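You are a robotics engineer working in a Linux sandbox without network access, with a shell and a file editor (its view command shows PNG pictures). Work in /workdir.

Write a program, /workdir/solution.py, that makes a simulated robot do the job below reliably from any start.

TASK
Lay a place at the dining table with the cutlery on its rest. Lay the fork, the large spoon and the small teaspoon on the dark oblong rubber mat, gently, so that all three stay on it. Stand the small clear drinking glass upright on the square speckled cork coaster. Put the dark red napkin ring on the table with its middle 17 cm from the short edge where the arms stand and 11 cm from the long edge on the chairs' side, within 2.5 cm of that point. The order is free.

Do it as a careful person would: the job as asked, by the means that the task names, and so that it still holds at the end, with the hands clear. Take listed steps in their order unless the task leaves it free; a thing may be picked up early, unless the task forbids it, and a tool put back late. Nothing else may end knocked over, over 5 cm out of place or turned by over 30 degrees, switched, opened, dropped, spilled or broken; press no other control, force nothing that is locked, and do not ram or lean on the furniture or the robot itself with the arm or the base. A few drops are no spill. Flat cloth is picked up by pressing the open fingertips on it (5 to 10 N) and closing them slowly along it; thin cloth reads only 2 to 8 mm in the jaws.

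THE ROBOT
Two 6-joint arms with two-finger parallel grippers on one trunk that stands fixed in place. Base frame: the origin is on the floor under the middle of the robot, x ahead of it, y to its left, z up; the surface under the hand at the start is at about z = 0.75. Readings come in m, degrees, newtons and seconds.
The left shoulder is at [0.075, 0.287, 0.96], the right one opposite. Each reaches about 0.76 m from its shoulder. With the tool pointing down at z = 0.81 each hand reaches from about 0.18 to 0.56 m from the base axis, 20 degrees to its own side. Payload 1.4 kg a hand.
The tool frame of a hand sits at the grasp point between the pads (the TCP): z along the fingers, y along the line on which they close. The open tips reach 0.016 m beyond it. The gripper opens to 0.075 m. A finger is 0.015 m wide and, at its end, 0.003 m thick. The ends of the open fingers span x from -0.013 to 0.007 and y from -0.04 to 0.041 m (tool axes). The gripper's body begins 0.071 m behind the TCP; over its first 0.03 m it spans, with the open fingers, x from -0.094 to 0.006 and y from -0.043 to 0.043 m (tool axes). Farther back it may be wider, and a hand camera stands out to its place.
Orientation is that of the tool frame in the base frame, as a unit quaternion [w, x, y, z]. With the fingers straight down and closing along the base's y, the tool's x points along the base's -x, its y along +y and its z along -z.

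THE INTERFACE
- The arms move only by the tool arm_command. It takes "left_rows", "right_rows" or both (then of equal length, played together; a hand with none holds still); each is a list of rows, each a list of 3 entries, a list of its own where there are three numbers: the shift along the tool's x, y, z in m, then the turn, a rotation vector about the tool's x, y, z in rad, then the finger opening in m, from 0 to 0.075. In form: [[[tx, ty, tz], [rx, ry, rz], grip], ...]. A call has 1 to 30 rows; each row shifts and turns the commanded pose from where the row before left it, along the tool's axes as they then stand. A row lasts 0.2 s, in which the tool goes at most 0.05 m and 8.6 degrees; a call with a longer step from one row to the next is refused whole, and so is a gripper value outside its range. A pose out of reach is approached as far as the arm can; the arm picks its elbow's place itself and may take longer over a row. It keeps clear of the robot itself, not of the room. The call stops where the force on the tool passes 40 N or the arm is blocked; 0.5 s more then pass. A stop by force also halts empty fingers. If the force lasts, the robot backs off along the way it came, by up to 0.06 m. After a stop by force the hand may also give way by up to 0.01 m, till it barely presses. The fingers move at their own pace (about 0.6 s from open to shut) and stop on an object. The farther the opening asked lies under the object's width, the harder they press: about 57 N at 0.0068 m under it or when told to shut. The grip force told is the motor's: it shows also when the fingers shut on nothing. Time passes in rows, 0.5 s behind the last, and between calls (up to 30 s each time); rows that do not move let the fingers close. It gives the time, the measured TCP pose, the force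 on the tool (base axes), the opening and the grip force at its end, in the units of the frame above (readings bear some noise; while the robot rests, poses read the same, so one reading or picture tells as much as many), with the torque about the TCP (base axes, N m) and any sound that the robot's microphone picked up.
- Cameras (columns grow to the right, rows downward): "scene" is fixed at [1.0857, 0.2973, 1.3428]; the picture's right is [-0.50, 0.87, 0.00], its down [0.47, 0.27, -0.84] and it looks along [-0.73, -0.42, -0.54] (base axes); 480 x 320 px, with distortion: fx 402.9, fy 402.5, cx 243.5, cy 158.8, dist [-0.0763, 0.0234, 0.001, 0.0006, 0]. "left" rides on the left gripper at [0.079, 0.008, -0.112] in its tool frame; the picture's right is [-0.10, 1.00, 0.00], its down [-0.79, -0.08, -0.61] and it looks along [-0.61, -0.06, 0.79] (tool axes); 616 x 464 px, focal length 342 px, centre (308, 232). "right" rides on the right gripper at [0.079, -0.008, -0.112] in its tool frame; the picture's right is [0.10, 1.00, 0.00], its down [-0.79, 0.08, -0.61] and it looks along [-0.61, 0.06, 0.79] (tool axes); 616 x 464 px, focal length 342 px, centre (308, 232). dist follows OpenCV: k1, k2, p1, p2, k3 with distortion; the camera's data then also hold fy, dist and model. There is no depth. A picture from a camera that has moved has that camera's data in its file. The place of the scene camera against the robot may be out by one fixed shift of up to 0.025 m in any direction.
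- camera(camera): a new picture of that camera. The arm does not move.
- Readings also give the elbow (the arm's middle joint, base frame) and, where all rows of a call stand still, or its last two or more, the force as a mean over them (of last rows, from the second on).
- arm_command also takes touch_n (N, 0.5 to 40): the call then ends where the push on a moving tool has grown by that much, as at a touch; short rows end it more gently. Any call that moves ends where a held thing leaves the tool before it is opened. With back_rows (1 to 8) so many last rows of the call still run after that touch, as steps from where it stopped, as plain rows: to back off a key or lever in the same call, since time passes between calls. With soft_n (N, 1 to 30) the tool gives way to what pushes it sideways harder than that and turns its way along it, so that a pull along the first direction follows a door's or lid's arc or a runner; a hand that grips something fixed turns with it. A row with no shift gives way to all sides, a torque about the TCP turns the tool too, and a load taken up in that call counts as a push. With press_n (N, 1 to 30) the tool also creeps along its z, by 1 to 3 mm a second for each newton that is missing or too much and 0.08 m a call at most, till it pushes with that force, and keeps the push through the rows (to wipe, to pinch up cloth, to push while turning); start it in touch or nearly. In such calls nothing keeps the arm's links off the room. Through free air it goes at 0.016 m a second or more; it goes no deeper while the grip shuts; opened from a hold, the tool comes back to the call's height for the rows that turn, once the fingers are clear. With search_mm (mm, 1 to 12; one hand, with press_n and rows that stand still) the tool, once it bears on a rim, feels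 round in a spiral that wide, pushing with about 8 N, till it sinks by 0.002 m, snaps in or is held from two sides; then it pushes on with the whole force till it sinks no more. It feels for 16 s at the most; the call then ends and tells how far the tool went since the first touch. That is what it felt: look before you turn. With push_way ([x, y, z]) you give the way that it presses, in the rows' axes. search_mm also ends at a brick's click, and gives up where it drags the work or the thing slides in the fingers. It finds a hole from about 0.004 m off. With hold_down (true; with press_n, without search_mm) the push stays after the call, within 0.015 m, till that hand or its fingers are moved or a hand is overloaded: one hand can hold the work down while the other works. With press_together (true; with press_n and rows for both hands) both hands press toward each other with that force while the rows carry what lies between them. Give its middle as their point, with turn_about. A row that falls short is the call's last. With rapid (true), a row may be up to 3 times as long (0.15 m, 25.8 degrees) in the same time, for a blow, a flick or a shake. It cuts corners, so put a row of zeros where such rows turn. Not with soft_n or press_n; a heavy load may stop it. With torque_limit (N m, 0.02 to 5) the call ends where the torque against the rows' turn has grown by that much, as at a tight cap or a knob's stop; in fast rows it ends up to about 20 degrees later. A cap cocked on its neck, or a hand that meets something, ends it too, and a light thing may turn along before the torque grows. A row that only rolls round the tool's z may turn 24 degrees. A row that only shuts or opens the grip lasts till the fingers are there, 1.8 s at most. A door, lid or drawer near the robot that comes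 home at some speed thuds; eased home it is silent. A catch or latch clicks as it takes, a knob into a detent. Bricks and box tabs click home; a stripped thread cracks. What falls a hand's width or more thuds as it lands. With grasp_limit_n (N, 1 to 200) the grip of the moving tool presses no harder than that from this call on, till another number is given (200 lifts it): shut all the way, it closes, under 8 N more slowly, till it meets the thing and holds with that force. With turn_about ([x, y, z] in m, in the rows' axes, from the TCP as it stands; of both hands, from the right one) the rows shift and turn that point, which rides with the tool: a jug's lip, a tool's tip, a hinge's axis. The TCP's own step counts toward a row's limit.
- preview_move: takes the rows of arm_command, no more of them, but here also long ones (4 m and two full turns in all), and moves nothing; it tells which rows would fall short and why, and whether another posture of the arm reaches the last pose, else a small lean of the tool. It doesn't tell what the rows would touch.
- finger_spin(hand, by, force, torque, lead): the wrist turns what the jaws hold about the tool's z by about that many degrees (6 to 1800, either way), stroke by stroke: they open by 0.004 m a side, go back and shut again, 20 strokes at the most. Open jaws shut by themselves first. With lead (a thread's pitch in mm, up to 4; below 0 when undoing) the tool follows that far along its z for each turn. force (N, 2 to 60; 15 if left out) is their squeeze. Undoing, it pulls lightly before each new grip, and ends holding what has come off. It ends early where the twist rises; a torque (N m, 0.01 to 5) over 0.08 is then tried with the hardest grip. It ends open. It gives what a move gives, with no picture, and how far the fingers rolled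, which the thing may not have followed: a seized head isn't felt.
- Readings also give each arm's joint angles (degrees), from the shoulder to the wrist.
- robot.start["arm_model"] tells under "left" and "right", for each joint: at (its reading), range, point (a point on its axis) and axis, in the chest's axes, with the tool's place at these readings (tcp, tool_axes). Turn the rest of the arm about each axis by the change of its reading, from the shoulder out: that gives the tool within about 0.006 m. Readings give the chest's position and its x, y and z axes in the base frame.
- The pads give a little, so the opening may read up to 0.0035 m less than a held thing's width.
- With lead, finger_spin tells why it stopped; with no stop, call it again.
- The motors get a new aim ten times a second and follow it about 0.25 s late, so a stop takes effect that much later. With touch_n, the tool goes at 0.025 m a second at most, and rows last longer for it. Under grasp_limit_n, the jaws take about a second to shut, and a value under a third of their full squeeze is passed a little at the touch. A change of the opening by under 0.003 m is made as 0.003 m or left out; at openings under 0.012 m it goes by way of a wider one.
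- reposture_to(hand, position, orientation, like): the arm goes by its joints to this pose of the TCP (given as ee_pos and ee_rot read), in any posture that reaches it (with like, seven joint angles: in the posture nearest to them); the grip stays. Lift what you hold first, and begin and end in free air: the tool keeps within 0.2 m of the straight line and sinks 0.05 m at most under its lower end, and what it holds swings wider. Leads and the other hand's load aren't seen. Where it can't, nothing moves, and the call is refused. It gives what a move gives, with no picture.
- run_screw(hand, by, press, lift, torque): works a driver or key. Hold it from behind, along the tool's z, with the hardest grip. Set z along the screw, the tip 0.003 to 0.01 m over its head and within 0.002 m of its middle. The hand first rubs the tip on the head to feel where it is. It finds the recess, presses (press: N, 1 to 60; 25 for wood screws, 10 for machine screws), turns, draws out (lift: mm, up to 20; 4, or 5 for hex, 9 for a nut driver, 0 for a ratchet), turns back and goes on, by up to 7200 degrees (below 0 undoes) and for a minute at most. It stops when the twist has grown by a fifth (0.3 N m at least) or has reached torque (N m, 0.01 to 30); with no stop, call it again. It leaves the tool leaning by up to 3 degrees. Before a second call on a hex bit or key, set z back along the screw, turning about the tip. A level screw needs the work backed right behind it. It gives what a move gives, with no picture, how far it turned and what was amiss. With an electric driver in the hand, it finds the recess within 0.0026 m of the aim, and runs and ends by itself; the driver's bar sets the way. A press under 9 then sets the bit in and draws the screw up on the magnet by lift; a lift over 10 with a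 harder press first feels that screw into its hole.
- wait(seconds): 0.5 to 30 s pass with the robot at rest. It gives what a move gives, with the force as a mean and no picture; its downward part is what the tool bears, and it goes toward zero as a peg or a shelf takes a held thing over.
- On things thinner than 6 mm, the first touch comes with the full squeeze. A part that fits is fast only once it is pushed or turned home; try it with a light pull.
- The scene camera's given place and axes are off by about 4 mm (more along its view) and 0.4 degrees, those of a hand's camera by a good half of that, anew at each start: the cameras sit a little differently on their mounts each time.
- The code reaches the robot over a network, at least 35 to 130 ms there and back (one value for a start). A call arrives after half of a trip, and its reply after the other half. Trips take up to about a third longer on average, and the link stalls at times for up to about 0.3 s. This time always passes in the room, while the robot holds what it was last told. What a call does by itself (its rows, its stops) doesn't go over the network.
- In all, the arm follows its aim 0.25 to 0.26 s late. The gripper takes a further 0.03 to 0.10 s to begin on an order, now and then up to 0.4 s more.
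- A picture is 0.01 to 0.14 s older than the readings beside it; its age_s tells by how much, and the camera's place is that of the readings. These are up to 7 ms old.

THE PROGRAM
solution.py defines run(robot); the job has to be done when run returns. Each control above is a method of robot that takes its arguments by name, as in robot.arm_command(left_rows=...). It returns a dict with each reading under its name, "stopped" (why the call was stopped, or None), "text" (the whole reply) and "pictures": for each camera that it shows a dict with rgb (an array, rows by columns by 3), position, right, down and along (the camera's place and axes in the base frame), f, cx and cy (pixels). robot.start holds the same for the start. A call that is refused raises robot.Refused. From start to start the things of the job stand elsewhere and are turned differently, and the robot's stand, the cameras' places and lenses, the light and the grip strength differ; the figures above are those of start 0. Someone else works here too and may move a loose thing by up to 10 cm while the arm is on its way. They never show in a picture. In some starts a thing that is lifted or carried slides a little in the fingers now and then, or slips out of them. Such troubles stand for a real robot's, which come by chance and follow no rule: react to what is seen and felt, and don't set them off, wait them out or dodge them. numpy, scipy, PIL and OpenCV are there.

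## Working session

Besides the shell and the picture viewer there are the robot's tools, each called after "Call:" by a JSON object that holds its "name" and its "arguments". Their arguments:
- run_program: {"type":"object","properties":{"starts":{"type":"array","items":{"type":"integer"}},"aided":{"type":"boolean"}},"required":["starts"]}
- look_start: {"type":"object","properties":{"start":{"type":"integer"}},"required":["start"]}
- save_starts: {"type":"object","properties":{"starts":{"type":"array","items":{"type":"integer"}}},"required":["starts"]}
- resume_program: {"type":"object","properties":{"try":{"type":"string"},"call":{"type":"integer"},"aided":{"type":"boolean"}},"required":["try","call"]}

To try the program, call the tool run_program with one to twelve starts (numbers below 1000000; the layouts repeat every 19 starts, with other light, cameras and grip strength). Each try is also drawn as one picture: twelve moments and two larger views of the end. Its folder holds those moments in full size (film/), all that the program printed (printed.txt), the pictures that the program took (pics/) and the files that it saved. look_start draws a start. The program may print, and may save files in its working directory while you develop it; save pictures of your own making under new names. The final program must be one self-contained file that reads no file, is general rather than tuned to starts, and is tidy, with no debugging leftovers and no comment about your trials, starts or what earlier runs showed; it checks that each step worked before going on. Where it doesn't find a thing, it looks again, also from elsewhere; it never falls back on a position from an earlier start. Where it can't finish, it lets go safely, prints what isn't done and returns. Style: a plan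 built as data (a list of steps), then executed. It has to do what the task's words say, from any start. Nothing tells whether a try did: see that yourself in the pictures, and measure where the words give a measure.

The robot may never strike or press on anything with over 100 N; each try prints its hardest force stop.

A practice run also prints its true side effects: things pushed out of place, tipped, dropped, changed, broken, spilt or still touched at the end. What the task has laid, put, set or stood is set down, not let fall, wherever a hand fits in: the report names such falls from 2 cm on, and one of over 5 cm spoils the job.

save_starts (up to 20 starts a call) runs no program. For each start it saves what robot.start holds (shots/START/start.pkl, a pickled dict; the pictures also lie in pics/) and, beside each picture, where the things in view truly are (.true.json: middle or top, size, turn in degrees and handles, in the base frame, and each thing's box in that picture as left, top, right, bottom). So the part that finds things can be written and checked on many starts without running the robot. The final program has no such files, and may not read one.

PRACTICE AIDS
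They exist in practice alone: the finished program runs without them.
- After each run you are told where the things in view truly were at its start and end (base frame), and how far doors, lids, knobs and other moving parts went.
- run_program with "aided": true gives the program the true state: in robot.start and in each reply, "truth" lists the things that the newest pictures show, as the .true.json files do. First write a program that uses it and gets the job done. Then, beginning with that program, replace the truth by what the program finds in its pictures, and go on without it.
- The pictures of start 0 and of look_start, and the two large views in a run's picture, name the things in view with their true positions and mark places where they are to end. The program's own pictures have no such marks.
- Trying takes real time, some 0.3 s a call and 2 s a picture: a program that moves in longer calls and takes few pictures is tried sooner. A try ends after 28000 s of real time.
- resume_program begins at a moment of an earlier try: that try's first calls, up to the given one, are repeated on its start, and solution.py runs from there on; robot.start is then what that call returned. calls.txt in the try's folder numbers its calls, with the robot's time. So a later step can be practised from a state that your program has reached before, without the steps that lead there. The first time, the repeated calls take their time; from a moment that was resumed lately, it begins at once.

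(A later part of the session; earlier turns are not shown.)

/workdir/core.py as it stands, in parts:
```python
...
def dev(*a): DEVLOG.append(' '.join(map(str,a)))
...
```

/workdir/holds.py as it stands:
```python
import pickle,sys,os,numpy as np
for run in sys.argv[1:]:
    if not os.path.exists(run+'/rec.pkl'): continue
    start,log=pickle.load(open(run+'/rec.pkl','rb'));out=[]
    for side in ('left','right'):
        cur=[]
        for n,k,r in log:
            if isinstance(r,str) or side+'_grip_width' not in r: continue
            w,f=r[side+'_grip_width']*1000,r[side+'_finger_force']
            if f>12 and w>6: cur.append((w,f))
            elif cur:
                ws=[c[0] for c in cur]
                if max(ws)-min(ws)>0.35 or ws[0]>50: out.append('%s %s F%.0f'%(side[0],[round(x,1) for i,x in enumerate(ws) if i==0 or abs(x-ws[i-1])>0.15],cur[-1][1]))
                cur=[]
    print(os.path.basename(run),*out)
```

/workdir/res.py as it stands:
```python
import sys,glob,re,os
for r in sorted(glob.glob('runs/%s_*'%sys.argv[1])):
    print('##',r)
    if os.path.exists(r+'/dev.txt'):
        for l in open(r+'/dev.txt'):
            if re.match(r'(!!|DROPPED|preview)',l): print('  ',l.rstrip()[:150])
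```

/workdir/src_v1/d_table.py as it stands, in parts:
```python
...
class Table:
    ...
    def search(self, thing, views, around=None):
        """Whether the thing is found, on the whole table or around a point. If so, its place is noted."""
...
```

```bash
cd /workdir && cat > slides.py <<'EOF'
import sys,re
for run in sys.argv[1:]:
    try: L=open(run+'/dev.txt').read().splitlines()
    except OSError: continue
    name=None;held=False
    for i,l in enumerate(L):
        if l.startswith('=='): name=l; held=False
        if l.startswith('shut'): held=l.split('w')[-1]
        if l.startswith('down') and held:
            d=eval(re.search(r'd(\[.*?\])',l[4:]).group(1)); F=eval(re.search(r'F(\[.*?\])',l).group(1))
            after=[x for x in L[i+1:i+4] if 'locate '+name.split()[1] in x]
            a=[float(v) for v in re.findall(r'-?\d+\.\d*',after[0].split('] [')[-1])] if after else [99,99]
            if d[2]>3 or F[2]>9 or max(map(abs,a))>5: print(run[5:],name[3:],'| w',held,'|',l,'| after',a)
            held=False
EOF
python3 slides.py runs/018_* runs/019_* runs/022_*
```

```text
018_start38 glass left  yaw -20 tilt 49 | w 56.9 | down d[-0.7, 0.1, -2.9] r[0.2, 0.3, -0.1] F[0, 0, 4] w56.9 | after [-2.1, 9.0]
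018_start39 fork right  yaw -1 tilt nan | w 11.2 | down d[-0.8, -0.5, 1.0] r[0.2, -0.2, -0.1] F[-3, -2, 2] w11.2 | after [-5.1, 1.8]
018_start41 glass right  yaw 50 tilt 49 | w 57.2 | down d[1.0, 0.4, 2.4] r[0.4, -0.1, -0.2] F[-1, -2, 3] w57.2 | after [7.1, 7.4]
018_start41 ring left  yaw 30 tilt 42 | w 43.6 | down d[0.4, -1.1, 4.0] r[-0.5, -0.1, 0.1] F[0, 0, 2] w43.6 | after [5.2, -3.6]
018_start42 ring left  yaw -40 tilt 42 | w 44.8 | down d[0.7, -0.4, 3.0] r[-0.2, -0.2, -0.1] F[-2, 3, 2] w44.8 | after [5.2, -2.9]
018_start43 spoon right  yaw 1 tilt 0 | w 11.2 | down d[-0.6, -2.7, 0.7] r[-0.3, -0.1, -0.1] F[-2, -2, 3] w11.2 | after [-5.1, -3.1]
018_start43 glass left  yaw -50 tilt 35 | w 57.1 | down d[0.6, -1.0, 1.5] r[-0.1, -0.0, 0.1] F[-4, 4, 10] w57.1 | after [-0.6, -1.0]
018_start44 teaspoon left  yaw 70 tilt 0 | w 9.5 | down d[0.9, -0.9, 4.1] r[-0.2, -0.2, -0.2] F[-6, 3, 5] w9.5 | after [-2.3, 5.8]
018_start44 ring left  yaw -40 tilt 28 | w 46.3 | down d[2.1, -2.1, 3.4] r[-0.4, -0.5, 0.1] F[-5, 6, 3] w46.3 | after [4.9, -3.7]
019_start40 ring left  yaw -60 tilt 35 | w 44.6 | down d[2.5, -1.9, 6.4] r[-0.9, -0.6, 0.1] F[-2, 2, 3] w44.4 | after [4.4, -5.5]
019_start40 glass left  yaw -40 tilt 49 | w 56.8 | down d[0.3, -0.1, -1.5] r[-0.2, 0.1, 0.0] F[-3, 3, 6] w56.8 | after [-2.3, 10.3]
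019_start46 spoon right  yaw 1 tilt 0 | w 11.4 | down d[-0.4, -0.0, 0.2] r[0.0, -0.1, -0.1] F[0, 1, 3] w11.4 | after [-5.9, -2.5]
019_start46 ring left  yaw -50 tilt 35 | w 44.1 | down d[1.1, -1.1, 3.8] r[-0.2, -0.1, 0.0] F[-3, 6, 3] w44.1 | after [7.6, -7.3]
019_start46 fork left  yaw 0 tilt 32 | w 11.4 | down d[1.1, -1.5, -1.1] r[-0.2, 0.2, 0.2] F[-1, 0, 2] w11.0 | after [4.3, -5.6]
019_start47 ring left  yaw -50 tilt 35 | w 44.7 | down d[0.2, -0.6, 5.3] r[-0.3, -0.2, 0.0] F[-4, 5, 4] w44.4 | after [4.1, -6.6]
019_start48 fork left  yaw 1 tilt 16 | w 11.2 | down d[-0.7, -1.8, 4.4] r[-0.1, -0.2, -0.1] F[-1, 1, 4] w11.2 | after [1.2, -2.9]
019_start48 ring left  yaw -80 tilt 28 | w 43.2 | down d[1.0, -4.0, 5.3] r[-0.9, -0.5, -0.3] F[1, 0, 2] w43.2 | after [4.3, -3.3]
019_start48 teaspoon left  yaw 5 tilt 16 | w 9.5 | down d[-0.9, -2.2, 1.7] r[-0.3, -0.3, -0.3] F[2, -1, 3] w9.5 | after [2.0, -7.3]
019_start49 ring left  yaw -60 tilt 35 | w 43.7 | down d[1.3, -3.1, 7.5] r[-1.0, -0.6, -0.0] F[2, -1, 3] w43.7 | after [5.8, -8.4]
019_start53 teaspoon left  yaw -0 tilt 24 | w 9.4 | down d[0.8, 0.9, 0.4] r[0.2, 0.2, -0.0] F[2, -2, 4] w9.4 | after [1.7, -5.4]
019_start53 glass left  yaw -20 tilt 56 | w 56.4 | down d[2.0, -2.0, -1.7] r[-0.4, -0.2, 0.0] F[1, -1, 3] w56.4 | after [-3.3, 6.9]
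019_start54 spoon right  yaw 2 tilt 0 | w 11.2 | down d[0.2, -0.8, 0.6] r[0.2, -0.4, 0.0] F[1, 0, 4] w11.2 | after [-5.8, -1.7]
019_start54 glass left  yaw -10 tilt 49 | w 56.3 | down d[-3.3, 0.5, -0.4] r[-0.4, 0.3, 0.2] F[-2, 1, 6] w56.3 | after [-1.0, 9.2]
019_start55 ring left  yaw -50 tilt 28 | w 45.4 | down d[1.5, -0.6, 2.7] r[-0.6, -0.5, 0.2] F[-6, 7, 2] w45.4 | after [1.7, -6.1]
019_start64 teaspoon right  yaw 10 tilt 32 | w 9.5 | down d[-2.2, -1.4, -0.5] r[-0.1, 0.3, 0.1] F[-1, -1, 2] w9.5 | after [5.1, 0.2]
019_start69 glass left  yaw -30 tilt 21 | w 56.7 | down d[-0.6, 2.8, -0.7] r[0.5, 0.5, 0.3] F[0, 2, 10] w56.7 | after [1.6, -0.5]
019_start71 ring left  yaw -40 tilt 28 | w 46.2 | down d[0.5, -2.6, 6.1] r[-0.7, -0.3, -0.0] F[-1, 2, 3] w46.2 | after [8.8, -4.2]
022_start100 spoon right  yaw 1 tilt 0 | w 11.3 | down d[-0.5, -0.0, 0.8] r[0.1, -0.3, 0.0] F[3, 3, 0] w11.3 | after [-7.6, 2.6]
022_start100 teaspoon left  yaw 1 tilt 8 | w 9.5 | down d[0.6, 0.3, 0.8] r[-0.1, -0.1, -0.0] F[4, -2, 3] w9.5 | after [7.7, -0.2]
022_start100 ring left  yaw -60 tilt 35 | w 46.4 | down d[1.6, -0.7, 5.4] r[-0.4, -0.2, 0.2] F[0, 1, 1] w46.4 | after [6.7, -4.9]
022_start101 fork left  yaw -1 tilt 16 | w 11.2 | down d[-1.9, 0.6, -1.9] r[0.0, 0.0, -0.1] F[-2, 1, 2] w11.2 | after [5.2, -3.2]
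022_start101 ring left  yaw -70 tilt 35 | w 43.2 | down d[2.2, -2.5, 3.8] r[-0.4, -0.3, -0.0] F[-2, 2, 2] w43.2 | after [-1.4, -3.4]
022_start101 glass left  yaw -20 tilt 35 | w 55.5 | down d[-3.8, -1.0, -1.8] r[-0.1, 1.1, 0.4] F[-2, 2, 7] w55.5 | after [-5.1, 3.0]
022_start102 glass left  yaw 80 tilt -0 | w 56.2 | down d[-2.1, 1.4, 0.3] r[0.3, 0.2, 0.0] F[0, 1, 6] w56.2 | after [-0.4, -5.1]
022_start103 ring left  yaw -60 tilt 35 | w 45.4 | down d[2.4, -1.4, 3.2] r[-0.7, -0.4, -0.0] F[-3, 4, 2] w45.1 | after [-1.4, -5.0]
022_start103 glass left  yaw -70 tilt 21 | w 56.4 | down d[-2.4, 3.2, 1.8] r[0.3, 0.4, 0.2] F[0, 0, 10] w56.4 | after [-3.5, -2.0]
022_start104 ring left  yaw -50 tilt 28 | w 44.9 | down d[1.8, -0.9, 5.0] r[-0.3, -0.3, 0.0] F[-2, 2, 4] w44.9 | after [4.9, -4.9]
022_start105 ring left  yaw -80 tilt 28 | w 43.5 | down d[-0.3, -2.9, 2.2] r[-0.2, 0.0, 0.2] F[-4, 6, 2] w43.5 | after [5.2, -3.9]
022_start105 glass left  yaw -30 tilt 28 | w 57.0 | down d[-5.3, 0.0, 0.5] r[0.2, 1.2, 0.1] F[-5, 2, 10] w56.0 | after [0.4, -1.8]
022_start106 ring left  yaw -60 tilt 35 | w 44.2 | down d[1.4, -1.0, 6.9] r[-0.6, -0.5, 0.1] F[-8, 10, 3] w44.2 | after [6.4, -6.5]
022_start107 glass left  yaw -40 tilt 21 | w 56.2 | down d[4.2, -5.4, 13.7] r[-1.6, -0.6, 0.3] F[-2, 3, 18] w57.3 | after [-7.1, 2.5]
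022_start108 spoon right  yaw 0 tilt 0 | w 11.3 | down d[0.8, -0.0, 3.2] r[0.3, -0.3, -0.2] F[0, 0, 3] w11.3 | after [-1.4, -0.6]
022_start108 teaspoon left  yaw 8 tilt 0 | w 9.5 | down d[-0.3, 0.8, 3.5] r[-0.2, -0.2, -0.1] F[-5, 3, 3] w9.5 | after [5.4, 2.1]
022_start108 ring left  yaw -60 tilt 28 | w 43.5 | down d[0.4, -1.5, 6.2] r[-0.6, -0.4, -0.1] F[0, 0, 3] w43.5 | after [7.3, -3.6]
022_start109 fork left  yaw -1 tilt 8 | w 11.3 | down d[-1.0, -0.6, -2.2] r[-0.1, -0.2, -0.2] F[-1, 2, 2] w11.3 | after [-6.1, -1.4]
022_start109 ring left  yaw 40 tilt 35 | w 44.0 | down d[0.0, -2.5, 5.5] r[-0.8, 0.2, 0.3] F[4, -3, 4] w43.9 | after [-4.4, -4.3]
```

Call:
{"name": "run_program", "arguments": {"starts": [110,111,112,113,114,115,116,117,118]}}

```text
start 110: the program ran to its end; ended at 510 s after 416 calls; force stops 0; side effects: none; picture: runs/023_start110/film.png
truly, at the start (base frame, m): table fork middle [0.45, -0.12, 0.752], turned -180.0 degrees; drip mat middle [0.47, -0.02, 0.756], turned 90.0 degrees; table spoon middle [0.45, -0.18, 0.753], turned 180.0 degrees; teaspoon middle [0.5, 0.08, 0.752], turned 180.0 degrees; napkin ring middle [0.571, 0.19, 0.765], turned 53.0 degrees; left table setting top [0.62, -0.13, 0.75], turned 90.0 degrees; juice glass middle [0.696, 0.132, 0.793], turned 107.0 degrees; coaster middle [0.354, 0.129, 0.753], turned 141.0 degrees; vitamin tablet middle [0.35, 0.28, 0.757], turned 0.0 degrees; vitamin tablet middle [0.37, 0.28, 0.757], turned 0.0 degrees; vitamin dish middle [0.37, 0.28, 0.757], turned 0.0 degrees; vitamin tablet middle [0.39, 0.28, 0.757], turned 0.0 degrees; mon lid middle [0.44, 0.376, 0.772], turned to -0.0 degrees (shut 0.0, open 110.0); tue lid middle [0.47, 0.376, 0.772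], turned to -0.0 degrees (shut 0.0, open 110.0); wed lid middle [0.5, 0.376, 0.772], turned to -0.0 degrees (shut 0.0, open 110.0); thu lid middle [0.53, 0.376, 0.772], turned to -0.0 degrees (shut 0.0, open 110.0)
truly, at the end (base frame, m): table fork middle [0.474, 0.008, 0.764], turned 180.0 degrees; drip mat middle [0.47, -0.02, 0.756], turned 90.0 degrees; table spoon middle [0.463, -0.05, 0.765], turned -180.0 degrees; teaspoon middle [0.503, -0.023, 0.764], turned -179.0 degrees; napkin ring middle [0.464, -0.202, 0.765], turned -20.0 degrees; left table setting top [0.62, -0.13, 0.75], turned 90.0 degrees; juice glass middle [0.357, 0.129, 0.799], turned 149.0 degrees; coaster middle [0.354, 0.129, 0.753], turned 141.0 degrees; vitamin tablet middle [0.35, 0.28, 0.757], turned 0.0 degrees; vitamin tablet middle [0.37, 0.28, 0.757], turned 0.0 degrees; vitamin dish middle [0.37, 0.28, 0.757], turned 0.0 degrees; vitamin tablet middle [0.39, 0.28, 0.757], turned 0.0 degrees; mon lid middle [0.44, 0.376, 0.772], turned to -0.0 degrees (shut 0.0, open 110.0); tue lid middle [0.47, 0.376, 0.772], turned to -0.0 degrees (shut 0.0, open 110.0); wed lid middle [0.5, 0.376, 0.772], turned to -0.0 degrees (shut 0.0, open 110.0); thu lid middle [0.53, 0.376, 0.772], turned to -0.0 degrees (shut 0.0, open 110.0)
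truly, parts that move: mon lid turns from 0 (shut) to 110 (open) degrees: -0 at the start, -0 to -0 on the way, -0 at the end; tue lid turns from 0 (shut) to 110 (open) degrees: -0 at the start, -0 to -0 on the way, -0 at the end; wed lid turns from 0 (shut) to 110 (open) degrees: -0 at the start, -0 to -0 on the way, -0 at the end; thu lid turns from 0 (shut) to 110 (open) degrees: -0 at the start, -0 to -0 on the way, -0 at the end; fri lid turns from 0 (shut) to 110 (open) degrees: -0 at the start, -0 to -0 on the way, -0 at the end; sat lid turns from 0 (shut) to 110 (open) degrees: -0 at the start, -0 to -0 on the way, -0 at the end; sun lid turns from 0 (shut) to 110 (open) degrees: -0 at the start, -0 to -0 on the way, -0 at the end

start 111: the program ran to its end; ended at 311 s after 248 calls; force stops 0; side effects: none; picture: runs/023_start111/film.png
truly, at the start (base frame, m): table fork middle [0.4, -0.12, 0.752], turned -180.0 degrees; drip mat middle [0.42, -0.02, 0.756], turned 90.0 degrees; table spoon middle [0.4, -0.18, 0.753], turned 180.0 degrees; teaspoon middle [0.45, 0.08, 0.752], turned 180.0 degrees; napkin ring middle [0.457, 0.202, 0.765], turned 118.0 degrees; left table setting top [0.57, -0.13, 0.75], turned 90.0 degrees; juice glass middle [0.699, 0.129, 0.793], turned 140.0 degrees; coaster middle [0.304, 0.171, 0.753], turned 77.0 degrees; vitamin tablet middle [0.34, 0.28, 0.757], turned 0.0 degrees; vitamin tablet middle [0.32, 0.28, 0.757], turned 0.0 degrees; vitamin dish middle [0.32, 0.28, 0.757], turned 0.0 degrees; mon lid middle [0.39, 0.376, 0.772], turned to -0.0 degrees (shut 0.0, open 110.0); tue lid middle [0.42, 0.376, 0.772], turned to -0.0 degrees (shut 0.0, open 110.0); salt shaker middle [0.6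, 0.25, 0.792], turned 0.0 degrees; wed lid middle [0.45, 0.376, 0.772], turned to -0.0 degrees (shut 0.0, open 110.0); thu lid middle [0.48, 0.376, 0.772], turned to -0.0 degrees (shut 0.0, open 110.0)
truly, at the end (base frame, m): table fork middle [0.417, 0.012, 0.764], turned 180.0 degrees; drip mat middle [0.42, -0.02, 0.756], turned 90.0 degrees; table spoon middle [0.41, -0.046, 0.765], turned 180.0 degrees; teaspoon middle [0.441, -0.014, 0.764], turned 180.0 degrees; napkin ring middle [0.425, -0.196, 0.765], turned -2.0 degrees; left table setting top [0.57, -0.13, 0.75], turned 90.0 degrees; juice glass middle [0.304, 0.171, 0.799], turned 71.0 degrees; coaster middle [0.304, 0.171, 0.753], turned 77.0 degrees; vitamin tablet middle [0.3, 0.28, 0.757], turned 0.0 degrees; vitamin tablet middle [0.32, 0.28, 0.757], turned 0.0 degrees; vitamin dish middle [0.32, 0.28, 0.757], turned 0.0 degrees; vitamin tablet middle [0.34, 0.28, 0.757], turned 0.0 degrees; mon lid middle [0.39, 0.376, 0.772], turned to -0.0 degrees (shut 0.0, open 110.0); tue lid middle [0.42, 0.376, 0.772], turned to -0.0 degrees (shut 0.0, open 110.0); wed lid middle [0.45, 0.376, 0.772], turned to -0.0 degrees (shut 0.0, open 110.0); thu lid middle [0.48, 0.376, 0.772], turned to -0.0 degrees (shut 0.0, open 110.0)
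truly, parts that move: mon lid turns from 0 (shut) to 110 (open) degrees: -0 at the start, -0 to -0 on the way, -0 at the end; tue lid turns from 0 (shut) to 110 (open) degrees: -0 at the start, -0 to -0 on the way, -0 at the end; wed lid turns from 0 (shut) to 110 (open) degrees: -0 at the start, -0 to -0 on the way, -0 at the end; thu lid turns from 0 (shut) to 110 (open) degrees: -0 at the start, -0 to -0 on the way, -0 at the end; fri lid turns from 0 (shut) to 110 (open) degrees: -0 at the start, -0 to -0 on the way, -0 at the end; sat lid turns from 0 (shut) to 110 (open) degrees: -0 at the start, -0 to -0 on the way, -0 at the end; sun lid turns from 0 (shut) to 110 (open) degrees: -0 at the start, -0 to -0 on the way, -0 at the end

start 112: the program ran to its end; ended at 302 s after 241 calls; force stops 0; side effects: none; picture: runs/023_start112/film.png
truly, at the start (base frame, m): table fork middle [0.4, -0.07, 0.752], turned -180.0 degrees; drip mat middle [0.42, 0.03, 0.756], turned 90.0 degrees; table spoon middle [0.4, -0.13, 0.753], turned 180.0 degrees; teaspoon middle [0.5, 0.203, 0.752], turned -36.0 degrees; napkin ring middle [0.361, 0.262, 0.765], turned 97.0 degrees; left table setting top [0.57, -0.08, 0.75], turned 90.0 degrees; juice glass middle [0.697, 0.176, 0.793], turned 84.0 degrees; coaster middle [0.282, 0.164, 0.753], turned 97.0 degrees; vitamin tablet middle [0.32, 0.33, 0.757], turned 0.0 degrees; vitamin tablet middle [0.34, 0.33, 0.757], turned 0.0 degrees; vitamin tablet middle [0.3, 0.33, 0.757], turned 0.0 degrees; vitamin dish middle [0.32, 0.33, 0.757], turned 0.0 degrees; mon lid middle [0.39, 0.426, 0.772], turned to -0.0 degrees (shut 0.0, open 110.0); tue lid middle [0.42, 0.426, 0.772], turned to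 -0.0 degrees (shut 0.0, open 110.0); wed lid middle [0.45, 0.426, 0.772], turned to -0.0 degrees (shut 0.0, open 110.0); thu lid middle [0.48, 0.426, 0.772], turned to -0.0 degrees (shut 0.0, open 110.0)
truly, at the end (base frame, m): table fork middle [0.422, 0.061, 0.764], turned 179.0 degrees; drip mat middle [0.42, 0.03, 0.756], turned 90.0 degrees; table spoon middle [0.414, 0.002, 0.765], turned -180.0 degrees; teaspoon middle [0.399, 0.033, 0.764], turned 0.0 degrees; napkin ring middle [0.423, -0.147, 0.765], turned 97.0 degrees; left table setting top [0.57, -0.08, 0.75], turned 90.0 degrees; juice glass middle [0.279, 0.166, 0.799], turned 25.0 degrees; coaster middle [0.282, 0.164, 0.753], turned 97.0 degrees; vitamin tablet middle [0.3, 0.33, 0.757], turned 0.0 degrees; vitamin tablet middle [0.32, 0.33, 0.757], turned 0.0 degrees; vitamin dish middle [0.32, 0.33, 0.757], turned 0.0 degrees; vitamin tablet middle [0.34, 0.33, 0.757], turned 0.0 degrees; mon lid middle [0.39, 0.426, 0.772], turned to -0.0 degrees (shut 0.0, open 110.0); tue lid middle [0.42, 0.426, 0.772], turned to -0.0 degrees (shut 0.0, open 110.0); wed lid middle [0.45, 0.426, 0.772], turned to -0.0 degrees (shut 0.0, open 110.0); thu lid middle [0.48, 0.426, 0.772], turned to -0.0 degrees (shut 0.0, open 110.0)
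truly, parts that move: mon lid turns from 0 (shut) to 110 (open) degrees: -0 at the start, -0 to -0 on the way, -0 at the end; tue lid turns from 0 (shut) to 110 (open) degrees: -0 at the start, -0 to -0 on the way, -0 at the end; wed lid turns from 0 (shut) to 110 (open) degrees: -0 at the start, -0 to -0 on the way, -0 at the end; thu lid turns from 0 (shut) to 110 (open) degrees: -0 at the start, -0 to -0 on the way, -0 at the end; fri lid turns from 0 (shut) to 110 (open) degrees: -0 at the start, -0 to -0 on the way, -0 at the end; sat lid turns from 0 (shut) to 110 (open) degrees: -0 at the start, -0 to -0 on the way, -0 at the end; sun lid turns from 0 (shut) to 110 (open) degrees: -0 at the start, -0 to -0 on the way, -0 at the end

start 113: the program ran to its end; ended at 331 s after 256 calls; force stops 0; side effects: none; picture: runs/023_start113/film.png
truly, at the start (base frame, m): table fork middle [0.4, -0.12, 0.752], turned -180.0 degrees; drip mat middle [0.42, -0.02, 0.756], turned 90.0 degrees; table spoon middle [0.4, -0.18, 0.753], turned -180.0 degrees; teaspoon middle [0.45, 0.08, 0.752], turned -180.0 degrees; napkin ring middle [0.4, 0.285, 0.765], turned 8.0 degrees; left table setting top [0.57, -0.13, 0.75], turned 90.0 degrees; juice glass middle [0.578, 0.13, 0.793], turned -161.0 degrees; coaster middle [0.314, 0.169, 0.753], turned 116.0 degrees; vitamin tablet middle [0.34, 0.28, 0.757], turned 0.0 degrees; vitamin dish middle [0.32, 0.28, 0.757], turned 0.0 degrees; mon lid middle [0.39, 0.377, 0.772], turned to -0.0 degrees (shut 0.0, open 110.0); tue lid middle [0.42, 0.377, 0.772], turned to -0.0 degrees (shut 0.0, open 110.0); salt shaker middle [0.6, 0.25, 0.792], turned 0.0 degrees; wed lid middle [0.45, 0.377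, 0.772], turned to -0.0 degrees (shut 0.0, open 110.0); thu lid middle [0.48, 0.377, 0.772], turned to -0.0 degrees (shut 0.0, open 110.0); vitamin organizer middle [0.48, 0.38, 0.76], turned 0.0 degrees
truly, at the end (base frame, m): table fork middle [0.418, 0.013, 0.764], turned -180.0 degrees; drip mat middle [0.42, -0.02, 0.756], turned 90.0 degrees; table spoon middle [0.413, -0.047, 0.765], turned -180.0 degrees; teaspoon middle [0.443, -0.017, 0.764], turned 180.0 degrees; napkin ring middle [0.421, -0.197, 0.765], turned -42.0 degrees; left table setting top [0.57, -0.13, 0.75], turned 90.0 degrees; juice glass middle [0.309, 0.171, 0.799], turned -161.0 degrees; coaster middle [0.314, 0.169, 0.753], turned 116.0 degrees; vitamin tablet middle [0.3, 0.28, 0.757], turned 0.0 degrees; vitamin tablet middle [0.32, 0.28, 0.757], turned 0.0 degrees; vitamin dish middle [0.32, 0.28, 0.757], turned 0.0 degrees; vitamin tablet middle [0.34, 0.28, 0.757], turned 0.0 degrees; mon lid middle [0.39, 0.377, 0.772], turned to -0.0 degrees (shut 0.0, open 110.0); tue lid middle [0.42, 0.377, 0.772], turned to -0.0 degrees (shut 0.0, open 110.0); wed lid middle [0.45, 0.377, 0.772], turned to -0.0 degrees (shut 0.0, open 110.0); thu lid middle [0.48, 0.377, 0.772], turned to -0.0 degrees (shut 0.0, open 110.0)
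truly, parts that move: mon lid turns from 0 (shut) to 110 (open) degrees: -0 at the start, -0 to -0 on the way, -0 at the end; tue lid turns from 0 (shut) to 110 (open) degrees: -0 at the start, -0 to -0 on the way, -0 at the end; wed lid turns from 0 (shut) to 110 (open) degrees: -0 at the start, -0 to -0 on the way, -0 at the end; thu lid turns from 0 (shut) to 110 (open) degrees: -0 at the start, -0 to -0 on the way, -0 at the end; fri lid turns from 0 (shut) to 110 (open) degrees: -0 at the start, -0 to -0 on the way, -0 at the end; sat lid turns from 0 (shut) to 110 (open) degrees: -0 at the start, -0 to -0 on the way, -0 at the end; sun lid turns from 0 (shut) to 110 (open) degrees: -0 at the start, -0 to -0 on the way, -0 at the end
Trying again: the teaspoon has been moved.

start 114: the program ran to its end; ended at 441 s after 375 calls; force stops 0; side effects: none; picture: runs/023_start114/film.png
truly, at the start (base frame, m): table fork middle [0.4, -0.12, 0.752], turned -180.0 degrees; drip mat middle [0.42, -0.02, 0.756], turned 90.0 degrees; table spoon middle [0.4, -0.18, 0.753], turned 180.0 degrees; teaspoon middle [0.45, 0.08, 0.752], turned 180.0 degrees; napkin ring middle [0.412, 0.16, 0.765], turned 121.0 degrees; left table setting top [0.57, -0.13, 0.75], turned 90.0 degrees; juice glass middle [0.673, 0.066, 0.793], turned -29.0 degrees; coaster middle [0.305, 0.144, 0.753], turned 134.0 degrees; vitamin tablet middle [0.3, 0.28, 0.757], turned 0.0 degrees; vitamin tablet middle [0.32, 0.28, 0.757], turned 0.0 degrees; vitamin dish middle [0.32, 0.28, 0.757], turned 0.0 degrees; vitamin tablet middle [0.34, 0.28, 0.757], turned 0.0 degrees; mon lid middle [0.39, 0.376, 0.772], turned to -0.0 degrees (shut 0.0, open 110.0);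 tue lid middle [0.42, 0.376, 0.772], turned to -0.0 degrees (shut 0.0, open 110.0); wed lid middle [0.45, 0.376, 0.772], turned to -0.0 degrees (shut 0.0, open 110.0); thu lid middle [0.48, 0.376, 0.772], turned to -0.0 degrees (shut 0.0, open 110.0)
truly, at the end (base frame, m): table fork middle [0.416, 0.013, 0.764], turned -179.0 degrees; drip mat middle [0.42, -0.02, 0.756], turned 90.0 degrees; table spoon middle [0.41, -0.047, 0.765], turned -180.0 degrees; teaspoon middle [0.447, -0.016, 0.764], turned 180.0 degrees; napkin ring middle [0.417, -0.195, 0.765], turned 122.0 degrees; left table setting top [0.57, -0.13, 0.75], turned 90.0 degrees; juice glass middle [0.303, 0.143, 0.799], turned -78.0 degrees; coaster middle [0.305, 0.144, 0.753], turned 134.0 degrees; vitamin tablet middle [0.3, 0.28, 0.757], turned 0.0 degrees; vitamin tablet middle [0.32, 0.28, 0.757], turned 0.0 degrees; vitamin dish middle [0.32, 0.28, 0.757], turned 0.0 degrees; vitamin tablet middle [0.34, 0.28, 0.757], turned 0.0 degrees; mon lid middle [0.39, 0.376, 0.772], turned to -0.0 degrees (shut 0.0, open 110.0); tue lid middle [0.42, 0.376, 0.772], turned to -0.0 degrees (shut 0.0, open 110.0); wed lid middle [0.45, 0.376, 0.772], turned to -0.0 degrees (shut 0.0, open 110.0); thu lid middle [0.48, 0.376, 0.772], turned to -0.0 degrees (shut 0.0, open 110.0)
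truly, parts that move: mon lid turns from 0 (shut) to 110 (open) degrees: -0 at the start, -0 to -0 on the way, -0 at the end; tue lid turns from 0 (shut) to 110 (open) degrees: -0 at the start, -0 to -0 on the way, -0 at the end; wed lid turns from 0 (shut) to 110 (open) degrees: -0 at the start, -0 to -0 on the way, -0 at the end; thu lid turns from 0 (shut) to 110 (open) degrees: -0 at the start, -0 to -0 on the way, -0 at the end; fri lid turns from 0 (shut) to 110 (open) degrees: -0 at the start, -0 to -0 on the way, -0 at the end; sat lid turns from 0 (shut) to 110 (open) degrees: -0 at the start, -0 to -0 on the way, -0 at the end; sun lid turns from 0 (shut) to 110 (open) degrees: -0 at the start, -0 to -0 on the way, -0 at the end
Trying again: the spoon has been moved.
Trying again: the glass is not to be seen where it was.

start 115: the program ran to its end; ended at 920 s after 775 calls; force stops 0; side effects: coaster was pushed out of place; picture: runs/023_start115/film.png
truly, at the start (base frame, m): table fork middle [0.4, -0.17, 0.752], turned -180.0 degrees; drip mat middle [0.42, -0.07, 0.756], turned 90.0 degrees; table spoon middle [0.4, -0.23, 0.753], turned 180.0 degrees; teaspoon middle [0.45, 0.03, 0.752], turned 180.0 degrees; napkin ring middle [0.484, 0.092, 0.765], turned -160.0 degrees; left table setting top [0.57, -0.18, 0.75], turned 90.0 degrees; juice glass middle [0.604, 0.08, 0.793], turned -174.0 degrees; coaster middle [0.388, 0.138, 0.753], turned 3.0 degrees; vitamin tablet middle [0.3, 0.23, 0.757], turned 0.0 degrees; vitamin tablet middle [0.32, 0.23, 0.757], turned 0.0 degrees; vitamin dish middle [0.32, 0.23, 0.757], turned 0.0 degrees; vitamin tablet middle [0.34, 0.23, 0.757], turned 0.0 degrees; mon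 lid middle [0.39, 0.326, 0.772], turned to -0.0 degrees (shut 0.0, open 110.0); tue lid middle [0.42, 0.326, 0.772], turned to -0.0 degrees (shut 0.0, open 110.0); wed lid middle [0.45, 0.326, 0.772], turned to -0.0 degrees (shut 0.0, open 110.0); thu lid middle [0.48, 0.326, 0.772], turned to -0.0 degrees (shut 0.0, open 110.0)
truly, at the end (base frame, m): table fork middle [0.417, -0.036, 0.764], turned -180.0 degrees; drip mat middle [0.42, -0.07, 0.756], turned 90.0 degrees; table spoon middle [0.411, -0.095, 0.765], turned -180.0 degrees; teaspoon middle [0.441, -0.065, 0.764], turned -180.0 degrees; napkin ring middle [0.412, -0.244, 0.765], turned -172.0 degrees; left table setting top [0.57, -0.18, 0.75], turned 90.0 degrees; juice glass middle [0.334, 0.154, 0.799], turned -163.0 degrees; coaster middle [0.333, 0.153, 0.753], turned -4.0 degrees; vitamin tablet middle [0.3, 0.23, 0.757], turned 0.0 degrees; vitamin tablet middle [0.32, 0.23, 0.757], turned 0.0 degrees; mon lid middle [0.39, 0.326, 0.772], turned to -0.0 degrees (shut 0.0, open 110.0); vitamin dish middle [0.32, 0.23, 0.757], turned 0.0 degrees; vitamin tablet middle [0.34, 0.23, 0.757], turned 0.0 degrees; tue lid middle [0.42, 0.326, 0.772], turned to -0.0 degrees (shut 0.0, open 110.0); wed lid middle [0.45, 0.326, 0.772], turned to -0.0 degrees (shut 0.0, open 110.0); thu lid middle [0.48, 0.326, 0.772], turned to -0.0 degrees (shut 0.0, open 110.0)
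truly, parts that move: mon lid turns from 0 (shut) to 110 (open) degrees: -0 at the start, -0 to -0 on the way, -0 at the end; tue lid turns from 0 (shut) to 110 (open) degrees: -0 at the start, -0 to -0 on the way, -0 at the end; wed lid turns from 0 (shut) to 110 (open) degrees: -0 at the start, -0 to -0 on the way, -0 at the end; thu lid turns from 0 (shut) to 110 (open) degrees: -0 at the start, -0 to -0 on the way, -0 at the end; sat lid turns from 0 (shut) to 110 (open) degrees: -0 at the start, -0 to -0 on the way, -0 at the end; fri lid turns from 0 (shut) to 110 (open) degrees: -0 at the start, -0 to -0 on the way, -0 at the end; sun lid turns from 0 (shut) to 110 (open) degrees: -0 at the start, -0 to -0 on the way, -0 at the end
Trying again: the ring has slid in the fingers.
Trying again: the glass has slid in the fingers.
Trying again: the glass has been moved.
Trying again: the glass has been moved.
Trying again: the glass has been moved.
Trying again: the glass has been moved.
Trying again: the glass has been moved.
Trying again: the glass has been moved.
Trying again: the glass has been moved.
Trying again: the glass has been moved.
Trying again: the glass has been moved.
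Trying again: the glass has been moved.
Trying again: the glass has been moved.
Trying again: the glass has been moved.
Trying again: the glass has been moved.
Trying again: the glass has been moved.
Trying again: the glass has been moved.
Trying again: the glass has been moved.
Trying again: the glass has been moved.
Trying again: the glass has been moved.
Trying again: the glass has been moved.
Trying again: the glass has been moved.
Trying again: the glass has been moved.
Trying again: the glass has been moved.
Trying again: the glass has been moved.
Trying again: the glass has been moved.
Trying again: the glass has been moved.
Trying again: the glass has been moved.
Trying again: the glass has been moved.
Trying again: the glass has been moved.
Trying again: the glass has been moved.
Trying again: the glass has been moved.
Trying again: the glass has been moved.
Trying again: the glass has been moved.
Trying again: the glass has been moved.
Trying again: the glass has been moved.
Trying again: the glass has been moved.
Trying again: the glass has been moved.
Trying again: the glass has been moved.
Trying again: the glass has been moved.
Trying again: the glass has been moved.
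Trying again: the glass has been moved.

start 116: the program ran to its end; ended at 294 s after 237 calls; force stops 0; side effects: none; picture: runs/023_start116/film.png
truly, at the start (base frame, m): table fork middle [0.4, -0.07, 0.752], turned -180.0 degrees; drip mat middle [0.42, 0.03, 0.756], turned 90.0 degrees; table spoon middle [0.4, -0.13, 0.753], turned -180.0 degrees; teaspoon middle [0.45, 0.13, 0.752], turned -180.0 degrees; napkin ring middle [0.468, 0.284, 0.765], turned -155.0 degrees; left table setting top [0.57, -0.08, 0.75], turned 90.0 degrees; juice glass middle [0.644, 0.054, 0.793], turned 47.0 degrees; coaster middle [0.298, 0.152, 0.753], turned -7.0 degrees; vitamin tablet middle [0.3, 0.33, 0.757], turned 0.0 degrees; vitamin tablet middle [0.32, 0.33, 0.757], turned 0.0 degrees; vitamin dish middle [0.32, 0.33, 0.757], turned 0.0 degrees; vitamin tablet middle [0.34, 0.33, 0.757], turned 0.0 degrees; mon lid middle [0.39, 0.427, 0.772], turned to -0.0 degrees (shut 0.0, open 110.0); tue lid middle [0.42, 0.427, 0.772], turned to -0.0 degrees (shut 0.0, open 110.0); wed lid middle [0.45, 0.427, 0.772], turned to -0.0 degrees (shut 0.0, open 110.0); thu lid middle [0.48, 0.427, 0.772], turned to -0.0 degrees (shut 0.0, open 110.0)
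truly, at the end (base frame, m): table fork middle [0.419, 0.064, 0.764], turned -180.0 degrees; drip mat middle [0.42, 0.03, 0.756], turned 90.0 degrees; table spoon middle [0.413, 0.007, 0.765], turned -179.0 degrees; teaspoon middle [0.45, 0.032, 0.764], turned 180.0 degrees; napkin ring middle [0.421, -0.15, 0.765], turned -154.0 degrees; left table setting top [0.57, -0.08, 0.75], turned 90.0 degrees; juice glass middle [0.295, 0.153, 0.799], turned 18.0 degrees; coaster middle [0.298, 0.152, 0.753], turned -7.0 degrees; vitamin tablet middle [0.3, 0.33, 0.757], turned 0.0 degrees; vitamin tablet middle [0.32, 0.33, 0.757], turned 0.0 degrees; vitamin dish middle [0.32, 0.33, 0.757], turned 0.0 degrees; vitamin tablet middle [0.34, 0.33, 0.757], turned 0.0 degrees; mon lid middle [0.39, 0.427, 0.772], turned to -0.0 degrees (shut 0.0, open 110.0); tue lid middle [0.42, 0.427, 0.772], turned to -0.0 degrees (shut 0.0, open 110.0); wed lid middle [0.45, 0.427, 0.772], turned to -0.0 degrees (shut 0.0, open 110.0); thu lid middle [0.48, 0.427, 0.772], turned to -0.0 degrees (shut 0.0, open 110.0)
truly, parts that move: mon lid turns from 0 (shut) to 110 (open) degrees: -0 at the start, -0 to -0 on the way, -0 at the end; tue lid turns from 0 (shut) to 110 (open) degrees: -0 at the start, -0 to -0 on the way, -0 at the end; wed lid turns from 0 (shut) to 110 (open) degrees: -0 at the start, -0 to -0 on the way, -0 at the end; thu lid turns from 0 (shut) to 110 (open) degrees: -0 at the start, -0 to -0 on the way, -0 at the end; fri lid turns from 0 (shut) to 110 (open) degrees: -0 at the start, -0 to -0 on the way, -0 at the end; sat lid turns from 0 (shut) to 110 (open) degrees: -0 at the start, -0 to -0 on the way, -0 at the end; sun lid turns from 0 (shut) to 110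 (open) degrees: -0 at the start, -0 to -0 on the way, -0 at the end

start 117: the program ran to its end; ended at 420 s after 354 calls; force stops 0; side effects: none; picture: runs/023_start117/film.png
truly, at the start (base frame, m): table fork middle [0.4, -0.12, 0.752], turned -180.0 degrees; drip mat middle [0.42, -0.02, 0.756], turned 90.0 degrees; table spoon middle [0.4, -0.18, 0.753], turned 180.0 degrees; teaspoon middle [0.45, 0.08, 0.752], turned 180.0 degrees; napkin ring middle [0.575, 0.178, 0.765], turned 79.0 degrees; left table setting top [0.57, -0.13, 0.75], turned 90.0 degrees; juice glass middle [0.603, 0.053, 0.793], turned -46.0 degrees; coaster middle [0.308, 0.139, 0.753], turned 6.0 degrees; vitamin tablet middle [0.32, 0.28, 0.757], turned 0.0 degrees; vitamin tablet middle [0.3, 0.28, 0.757], turned 0.0 degrees; vitamin tablet middle [0.34, 0.28, 0.757], turned 0.0 degrees; vitamin dish middle [0.32, 0.28, 0.757], turned 0.0 degrees; mon lid middle [0.39, 0.376, 0.772], turned to -0.0 degrees (shut 0.0, open 110.0); tue lid middle [0.42, 0.376, 0.772], turned to -0.0 degrees (shut 0.0, open 110.0); wed lid middle [0.45, 0.376, 0.772], turned to -0.0 degrees (shut 0.0, open 110.0); salt shaker middle [0.6, 0.25, 0.792], turned 0.0 degrees
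truly, at the end (base frame, m): table fork middle [0.418, 0.014, 0.764], turned -180.0 degrees; drip mat middle [0.42, -0.02, 0.756], turned 90.0 degrees; table spoon middle [0.412, -0.046, 0.765], turned -180.0 degrees; teaspoon middle [0.443, -0.014, 0.764], turned -180.0 degrees; napkin ring middle [0.412, -0.199, 0.765], turned -68.0 degrees; left table setting top [0.57, -0.13, 0.75], turned 90.0 degrees; juice glass middle [0.306, 0.142, 0.799], turned -61.0 degrees; coaster middle [0.308, 0.139, 0.753], turned 6.0 degrees; vitamin tablet middle [0.3, 0.28, 0.757], turned 0.0 degrees; vitamin tablet middle [0.32, 0.28, 0.757], turned 0.0 degrees; vitamin dish middle [0.32, 0.28, 0.757], turned 0.0 degrees; vitamin tablet middle [0.34, 0.28, 0.757], turned 0.0 degrees; mon lid middle [0.39, 0.376, 0.772], turned to -0.0 degrees (shut 0.0, open 110.0); tue lid middle [0.42, 0.376, 0.772], turned to -0.0 degrees (shut 0.0, open 110.0); wed lid middle [0.45, 0.376, 0.772], turned to -0.0 degrees (shut 0.0, open 110.0); thu lid middle [0.48, 0.376, 0.772], turned to -0.0 degrees (shut 0.0, open 110.0)
truly, parts that move: mon lid turns from 0 (shut) to 110 (open) degrees: -0 at the start, -0 to -0 on the way, -0 at the end; tue lid turns from 0 (shut) to 110 (open) degrees: -0 at the start, -0 to -0 on the way, -0 at the end; wed lid turns from 0 (shut) to 110 (open) degrees: -0 at the start, -0 to -0 on the way, -0 at the end; thu lid turns from 0 (shut) to 110 (open) degrees: -0 at the start, -0 to -0 on the way, -0 at the end; sat lid turns from 0 (shut) to 110 (open) degrees: -0 at the start, -0 to -0 on the way, -0 at the end; fri lid turns from 0 (shut) to 110 (open) degrees: -0 at the start, -0 to -0 on the way, -0 at the end; sun lid turns from 0 (shut) to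 110 (open) degrees: -0 at the start, -0 to -0 on the way, -0 at the end
Trying again: the spoon is not to be seen where it was.
Looking round again: the spoon is not to be seen where it was.

start 118: the program ran to its end; ended at 328 s after 269 calls; force stops 0; side effects: none; picture: runs/023_start118/film.png
truly, at the start (base frame, m): table fork middle [0.4, -0.12, 0.752], turned -180.0 degrees; drip mat middle [0.42, -0.02, 0.756], turned 90.0 degrees; table spoon middle [0.4, -0.18, 0.753], turned 180.0 degrees; teaspoon middle [0.45, 0.08, 0.752], turned 180.0 degrees; napkin ring middle [0.52, 0.217, 0.765], turned 41.0 degrees; left table setting top [0.57, -0.13, 0.75], turned 90.0 degrees; juice glass middle [0.598, 0.028, 0.793], turned 119.0 degrees; coaster middle [0.352, 0.16, 0.753], turned -96.0 degrees; vitamin tablet middle [0.34, 0.28, 0.757], turned 0.0 degrees; vitamin tablet middle [0.32, 0.28, 0.757], turned 0.0 degrees; vitamin dish middle [0.32, 0.28, 0.757], turned 0.0 degrees; vitamin tablet middle [0.3, 0.28, 0.757], turned 0.0 degrees; mon lid middle [0.39, 0.376, 0.772], turned to -0.0 degrees (shut 0.0, open 110.0); tue lid middle [0.42, 0.376, 0.772], turned to -0.0 degrees (shut 0.0, open 110.0); wed lid middle [0.45, 0.376, 0.772], turned to -0.0 degrees (shut 0.0, open 110.0); thu lid middle [0.48, 0.376, 0.772], turned to -0.0 degrees (shut 0.0, open 110.0)
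truly, at the end (base frame, m): table fork middle [0.418, 0.012, 0.764], turned -179.0 degrees; drip mat middle [0.42, -0.02, 0.756], turned 90.0 degrees; table spoon middle [0.411, -0.047, 0.765], turned -180.0 degrees; teaspoon middle [0.442, -0.013, 0.764], turned -180.0 degrees; napkin ring middle [0.416, -0.199, 0.765], turned 0.0 degrees; left table setting top [0.57, -0.13, 0.75], turned 90.0 degrees; juice glass middle [0.352, 0.163, 0.799], turned 120.0 degrees; coaster middle [0.352, 0.16, 0.753], turned -96.0 degrees; vitamin tablet middle [0.3, 0.28, 0.757], turned 0.0 degrees; vitamin tablet middle [0.32, 0.28, 0.757], turned 0.0 degrees; vitamin dish middle [0.32, 0.28, 0.757], turned 0.0 degrees; vitamin tablet middle [0.34, 0.28, 0.757], turned 0.0 degrees; mon lid middle [0.39, 0.376, 0.772], turned to -0.0 degrees (shut 0.0, open 110.0); tue lid middle [0.42, 0.376, 0.772], turned to -0.0 degrees (shut 0.0, open 110.0); wed lid middle [0.45, 0.376, 0.772], turned to -0.0 degrees (shut 0.0, open 110.0); thu lid middle [0.48, 0.376, 0.772], turned to -0.0 degrees (shut 0.0, open 110.0)
truly, parts that move: mon lid turns from 0 (shut) to 110 (open) degrees: -0 at the start, -0 to -0 on the way, -0 at the end; tue lid turns from 0 (shut) to 110 (open) degrees: -0 at the start, -0 to -0 on the way, -0 at the end; wed lid turns from 0 (shut) to 110 (open) degrees: -0 at the start, -0 to -0 on the way, -0 at the end; thu lid turns from 0 (shut) to 110 (open) degrees: -0 at the start, -0 to -0 on the way, -0 at the end; fri lid turns from 0 (shut) to 110 (open) degrees: -0 at the start, -0 to -0 on the way, -0 at the end; sat lid turns from 0 (shut) to 110 (open) degrees: -0 at the start, -0 to -0 on the way, -0 at the end; sun lid turns from 0 (shut) to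 110 (open) degrees: -0 at the start, -0 to -0 on the way, -0 at the end
Trying again: the ring cannot be set down at its place.
```

```bash
cd /workdir && python3 res.py 023 | uniq -f2 | head -30; python3 holds.py runs/023_*; grep -v "locate .* 1[2-4] " runs/023_start115/dev.txt | awk '/^== ring/{p=1} p' | head -90 | cut -c1-190
```

```text
## runs/023_start110
   !! 110 the teaspoon has been moved
## runs/023_start114
   !! 90 the spoon has been moved
   !! 232 the glass is not to be seen where it was
## runs/023_start115
   !! 150 the ring has slid in the fingers
   !! 179 the glass has slid in the fingers
   !! 244 the glass has been moved
## runs/023_start116
   !! 90 the spoon is not to be seen where it was
## runs/023_start118
   !! 175 the ring cannot be set down at its place
023_start110 l [55.4] F25 l [55.8] F24
023_start111 l [56.4] F24
023_start112 l [57.3] F24
023_start113 l [56.2] F24
023_start114 l [56.6, 56.0] F23 l [54.9] F22
023_start115 l [55.9, 57.7] F26 l [55.5] F23 r [45.9, 43.3] F23
023_start116 l [57.8] F22
023_start117 l [56.7, 55.6] F26
023_start118 l [56.5, 56.2] F23
== ring right  yaw 50 tilt 28
travel right 48 top 0.850
  locate ring 1 ['0.69+0.15', '0.69-0.15'] [-2.1  2.8]
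near d[0.8, 0.6, -0.1] r[-0.0, 0.0, 0.2] F[-5, -5, 1] w66.6
  locate ring 1 ['0.73+0.15'] [-0.6 -0.9]
near d[0.5, -0.6, -0.0] r[-0.1, -0.0, -0.0] F[-10, -8, 1] w66.6
  locate ring 1 ['0.73+0.15'] [ 0.2 -0.4]
near d[0.6, -0.7, -0.8] r[-0.2, -0.1, 0.0] F[5, 3, -1] w66.6
down d[0.6, -0.7, -0.8] r[-0.2, -0.1, 0.0] F[5, 3, -1] w66.6
shut d[0.2, -1.5, -1.4] r[-0.3, -0.1, 0.2] F[0, 1, 0] w45.9
travel right 78 top 0.808
!! 150 the ring has slid in the fingers
  locate ring 1 ['0.69+0.15', '0.69-0.15', '0.07-0.15'] [-4.3 -1.4]
choose glass ['0.8', '1.6']
== glass left  yaw -20 tilt 35
travel right 43 top 0.980
travel left 80 top 0.978
  locate glass 1 ['0.98+0.15'] [-0.6 -4.3]
near d[-0.8, 2.1, -1.6] r[0.1, 0.3, 0.3] F[12, -5, -1] w74.7
  locate glass 1 ['0.99+0.15'] [ 1.2 -0.3]
near d[-0.2, -0.1, 0.2] r[-0.0, 0.1, 0.1] F[-6, 2, 1] w74.7
  locate glass 1 ['0.88+0.15'] [-0.4  1.6]
near d[-0.1, 0.6, -0.6] r[0.2, -0.2, -0.1] F[0, 0, 0] w74.7
down d[-0.1, 0.6, -0.6] r[0.2, -0.2, -0.1] F[0, 0, 0] w74.7
shut d[-1.0, 0.5, -1.2] r[0.2, 0.1, -0.2] F[-6, 2, 0] w55.9
travel left 48 top 0.836
!! 179 the glass has slid in the fingers
  locate glass 1 ['0.89+0.15'] [-11.4   8.8]
travel left 15 top 0.990
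  loose glass [('0.77+0.05', [391.0, 130.0, 751.0], [-2.0, -0.0]), ('0.75+0.00', [393.0, 130.0, 750.0], [-0.0, 0.0])]
survey [7, 6] {'table': [224, -363], 'mat': [404, -81], 'coaster': [323, 145], 'pill box': [474, 317], 'fork': [403, -46], 'spoon': [395, -105], 'teaspoon': [426, -76], 'ring': [392, -255], 
choose glass ['0.0', '1.7']
== glass left  yaw 52 tilt -1
travel right 16 top 0.986
travel left 54 top 0.982
  locate glass 1 ['0.75+0.15', '0.76-0.15', '0.38-0.15'] [-2.  -5.9]
!! 244 the glass has been moved
  locate glass 1 ['0.73+0.15', '0.74-0.15', '0.43-0.15'] [ 0.4 -0.2]
choose glass ['0.0', '1.7']
== glass left  yaw -1 tilt -1
travel left 46 top 0.889
  locate glass 1 ['0.72+0.15', '0.81-0.15', '0.47-0.15'] [-4.5  4.1]
!! 250 the glass has been moved
  locate glass 1 ['0.83+0.15'] [-0.8  1.4]
choose glass ['0.0', '1.7']
== glass left  yaw -44 tilt -1
travel left 39 top 0.890
  locate glass 1 ['0.85+0.15'] [1.7 5.8]
!! 256 the glass has been moved
  locate glass 1 ['0.81+0.15'] [0.3 0.3]
choose glass ['0.0', '1.7']
== glass left  yaw 21 tilt -1
travel left 55 top 0.889
  locate glass 1 ['0.79+0.15'] [ 0.2 -6.1]
!! 262 the glass has been moved
  locate glass 1 ['0.81+0.15'] [ 0.2 -0.5]
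choose glass ['0.0', '1.7']
== glass left  yaw -23 tilt -2
travel left 38 top 0.889
  locate glass 1 ['0.83+0.15'] [-2.2  3.7]
!! 268 the glass has been moved
  locate glass 1 ['0.83+0.15'] [0.  0.2]
choose glass ['0.0', '1.7']
== glass left  yaw 33 tilt -1
travel left 48 top 0.890
  locate glass 1 ['0.81+0.15'] [ 2.2 -4.9]
!! 274 the glass has been moved
  locate glass 1 ['0.80+0.15'] [ 0.5 -0.5]
choose glass ['0.0', '1.7']
== glass left  yaw -62 tilt -0
travel left 80 top 0.889
  locate glass 1 ['0.81+0.15'] [0.2 8.9]
!! 280 the glass has been moved
  locate glass 1 ['0.83+0.15'] [0.5 0.4]
choose glass ['0.0', '1.7']
== glass left  yaw -139 tilt 1
travel left 65 top 0.889
  locate glass 1 ['0.85+0.15'] [8.9 2.4]
!! 286 the glass has been moved
  locate glass 1 ['0.83+0.15'] [ 0.8 -0.1]
choose glass ['0.0', '1.7']
== glass left  yaw -123 tilt -1
travel left 16 top 0.889
  locate glass 1 ['0.79+0.15'] [-1.4  0. ]
!! 292 the glass has been moved
  locate glass 1 ['0.79+0.15'] [0.2 0.1]
choose glass ['0.0', '1.7']
== glass left  yaw -75 tilt -2
travel left 42 top 0.889
  locate glass 1 ['0.79+0.15'] [-4.5  0.6]
```

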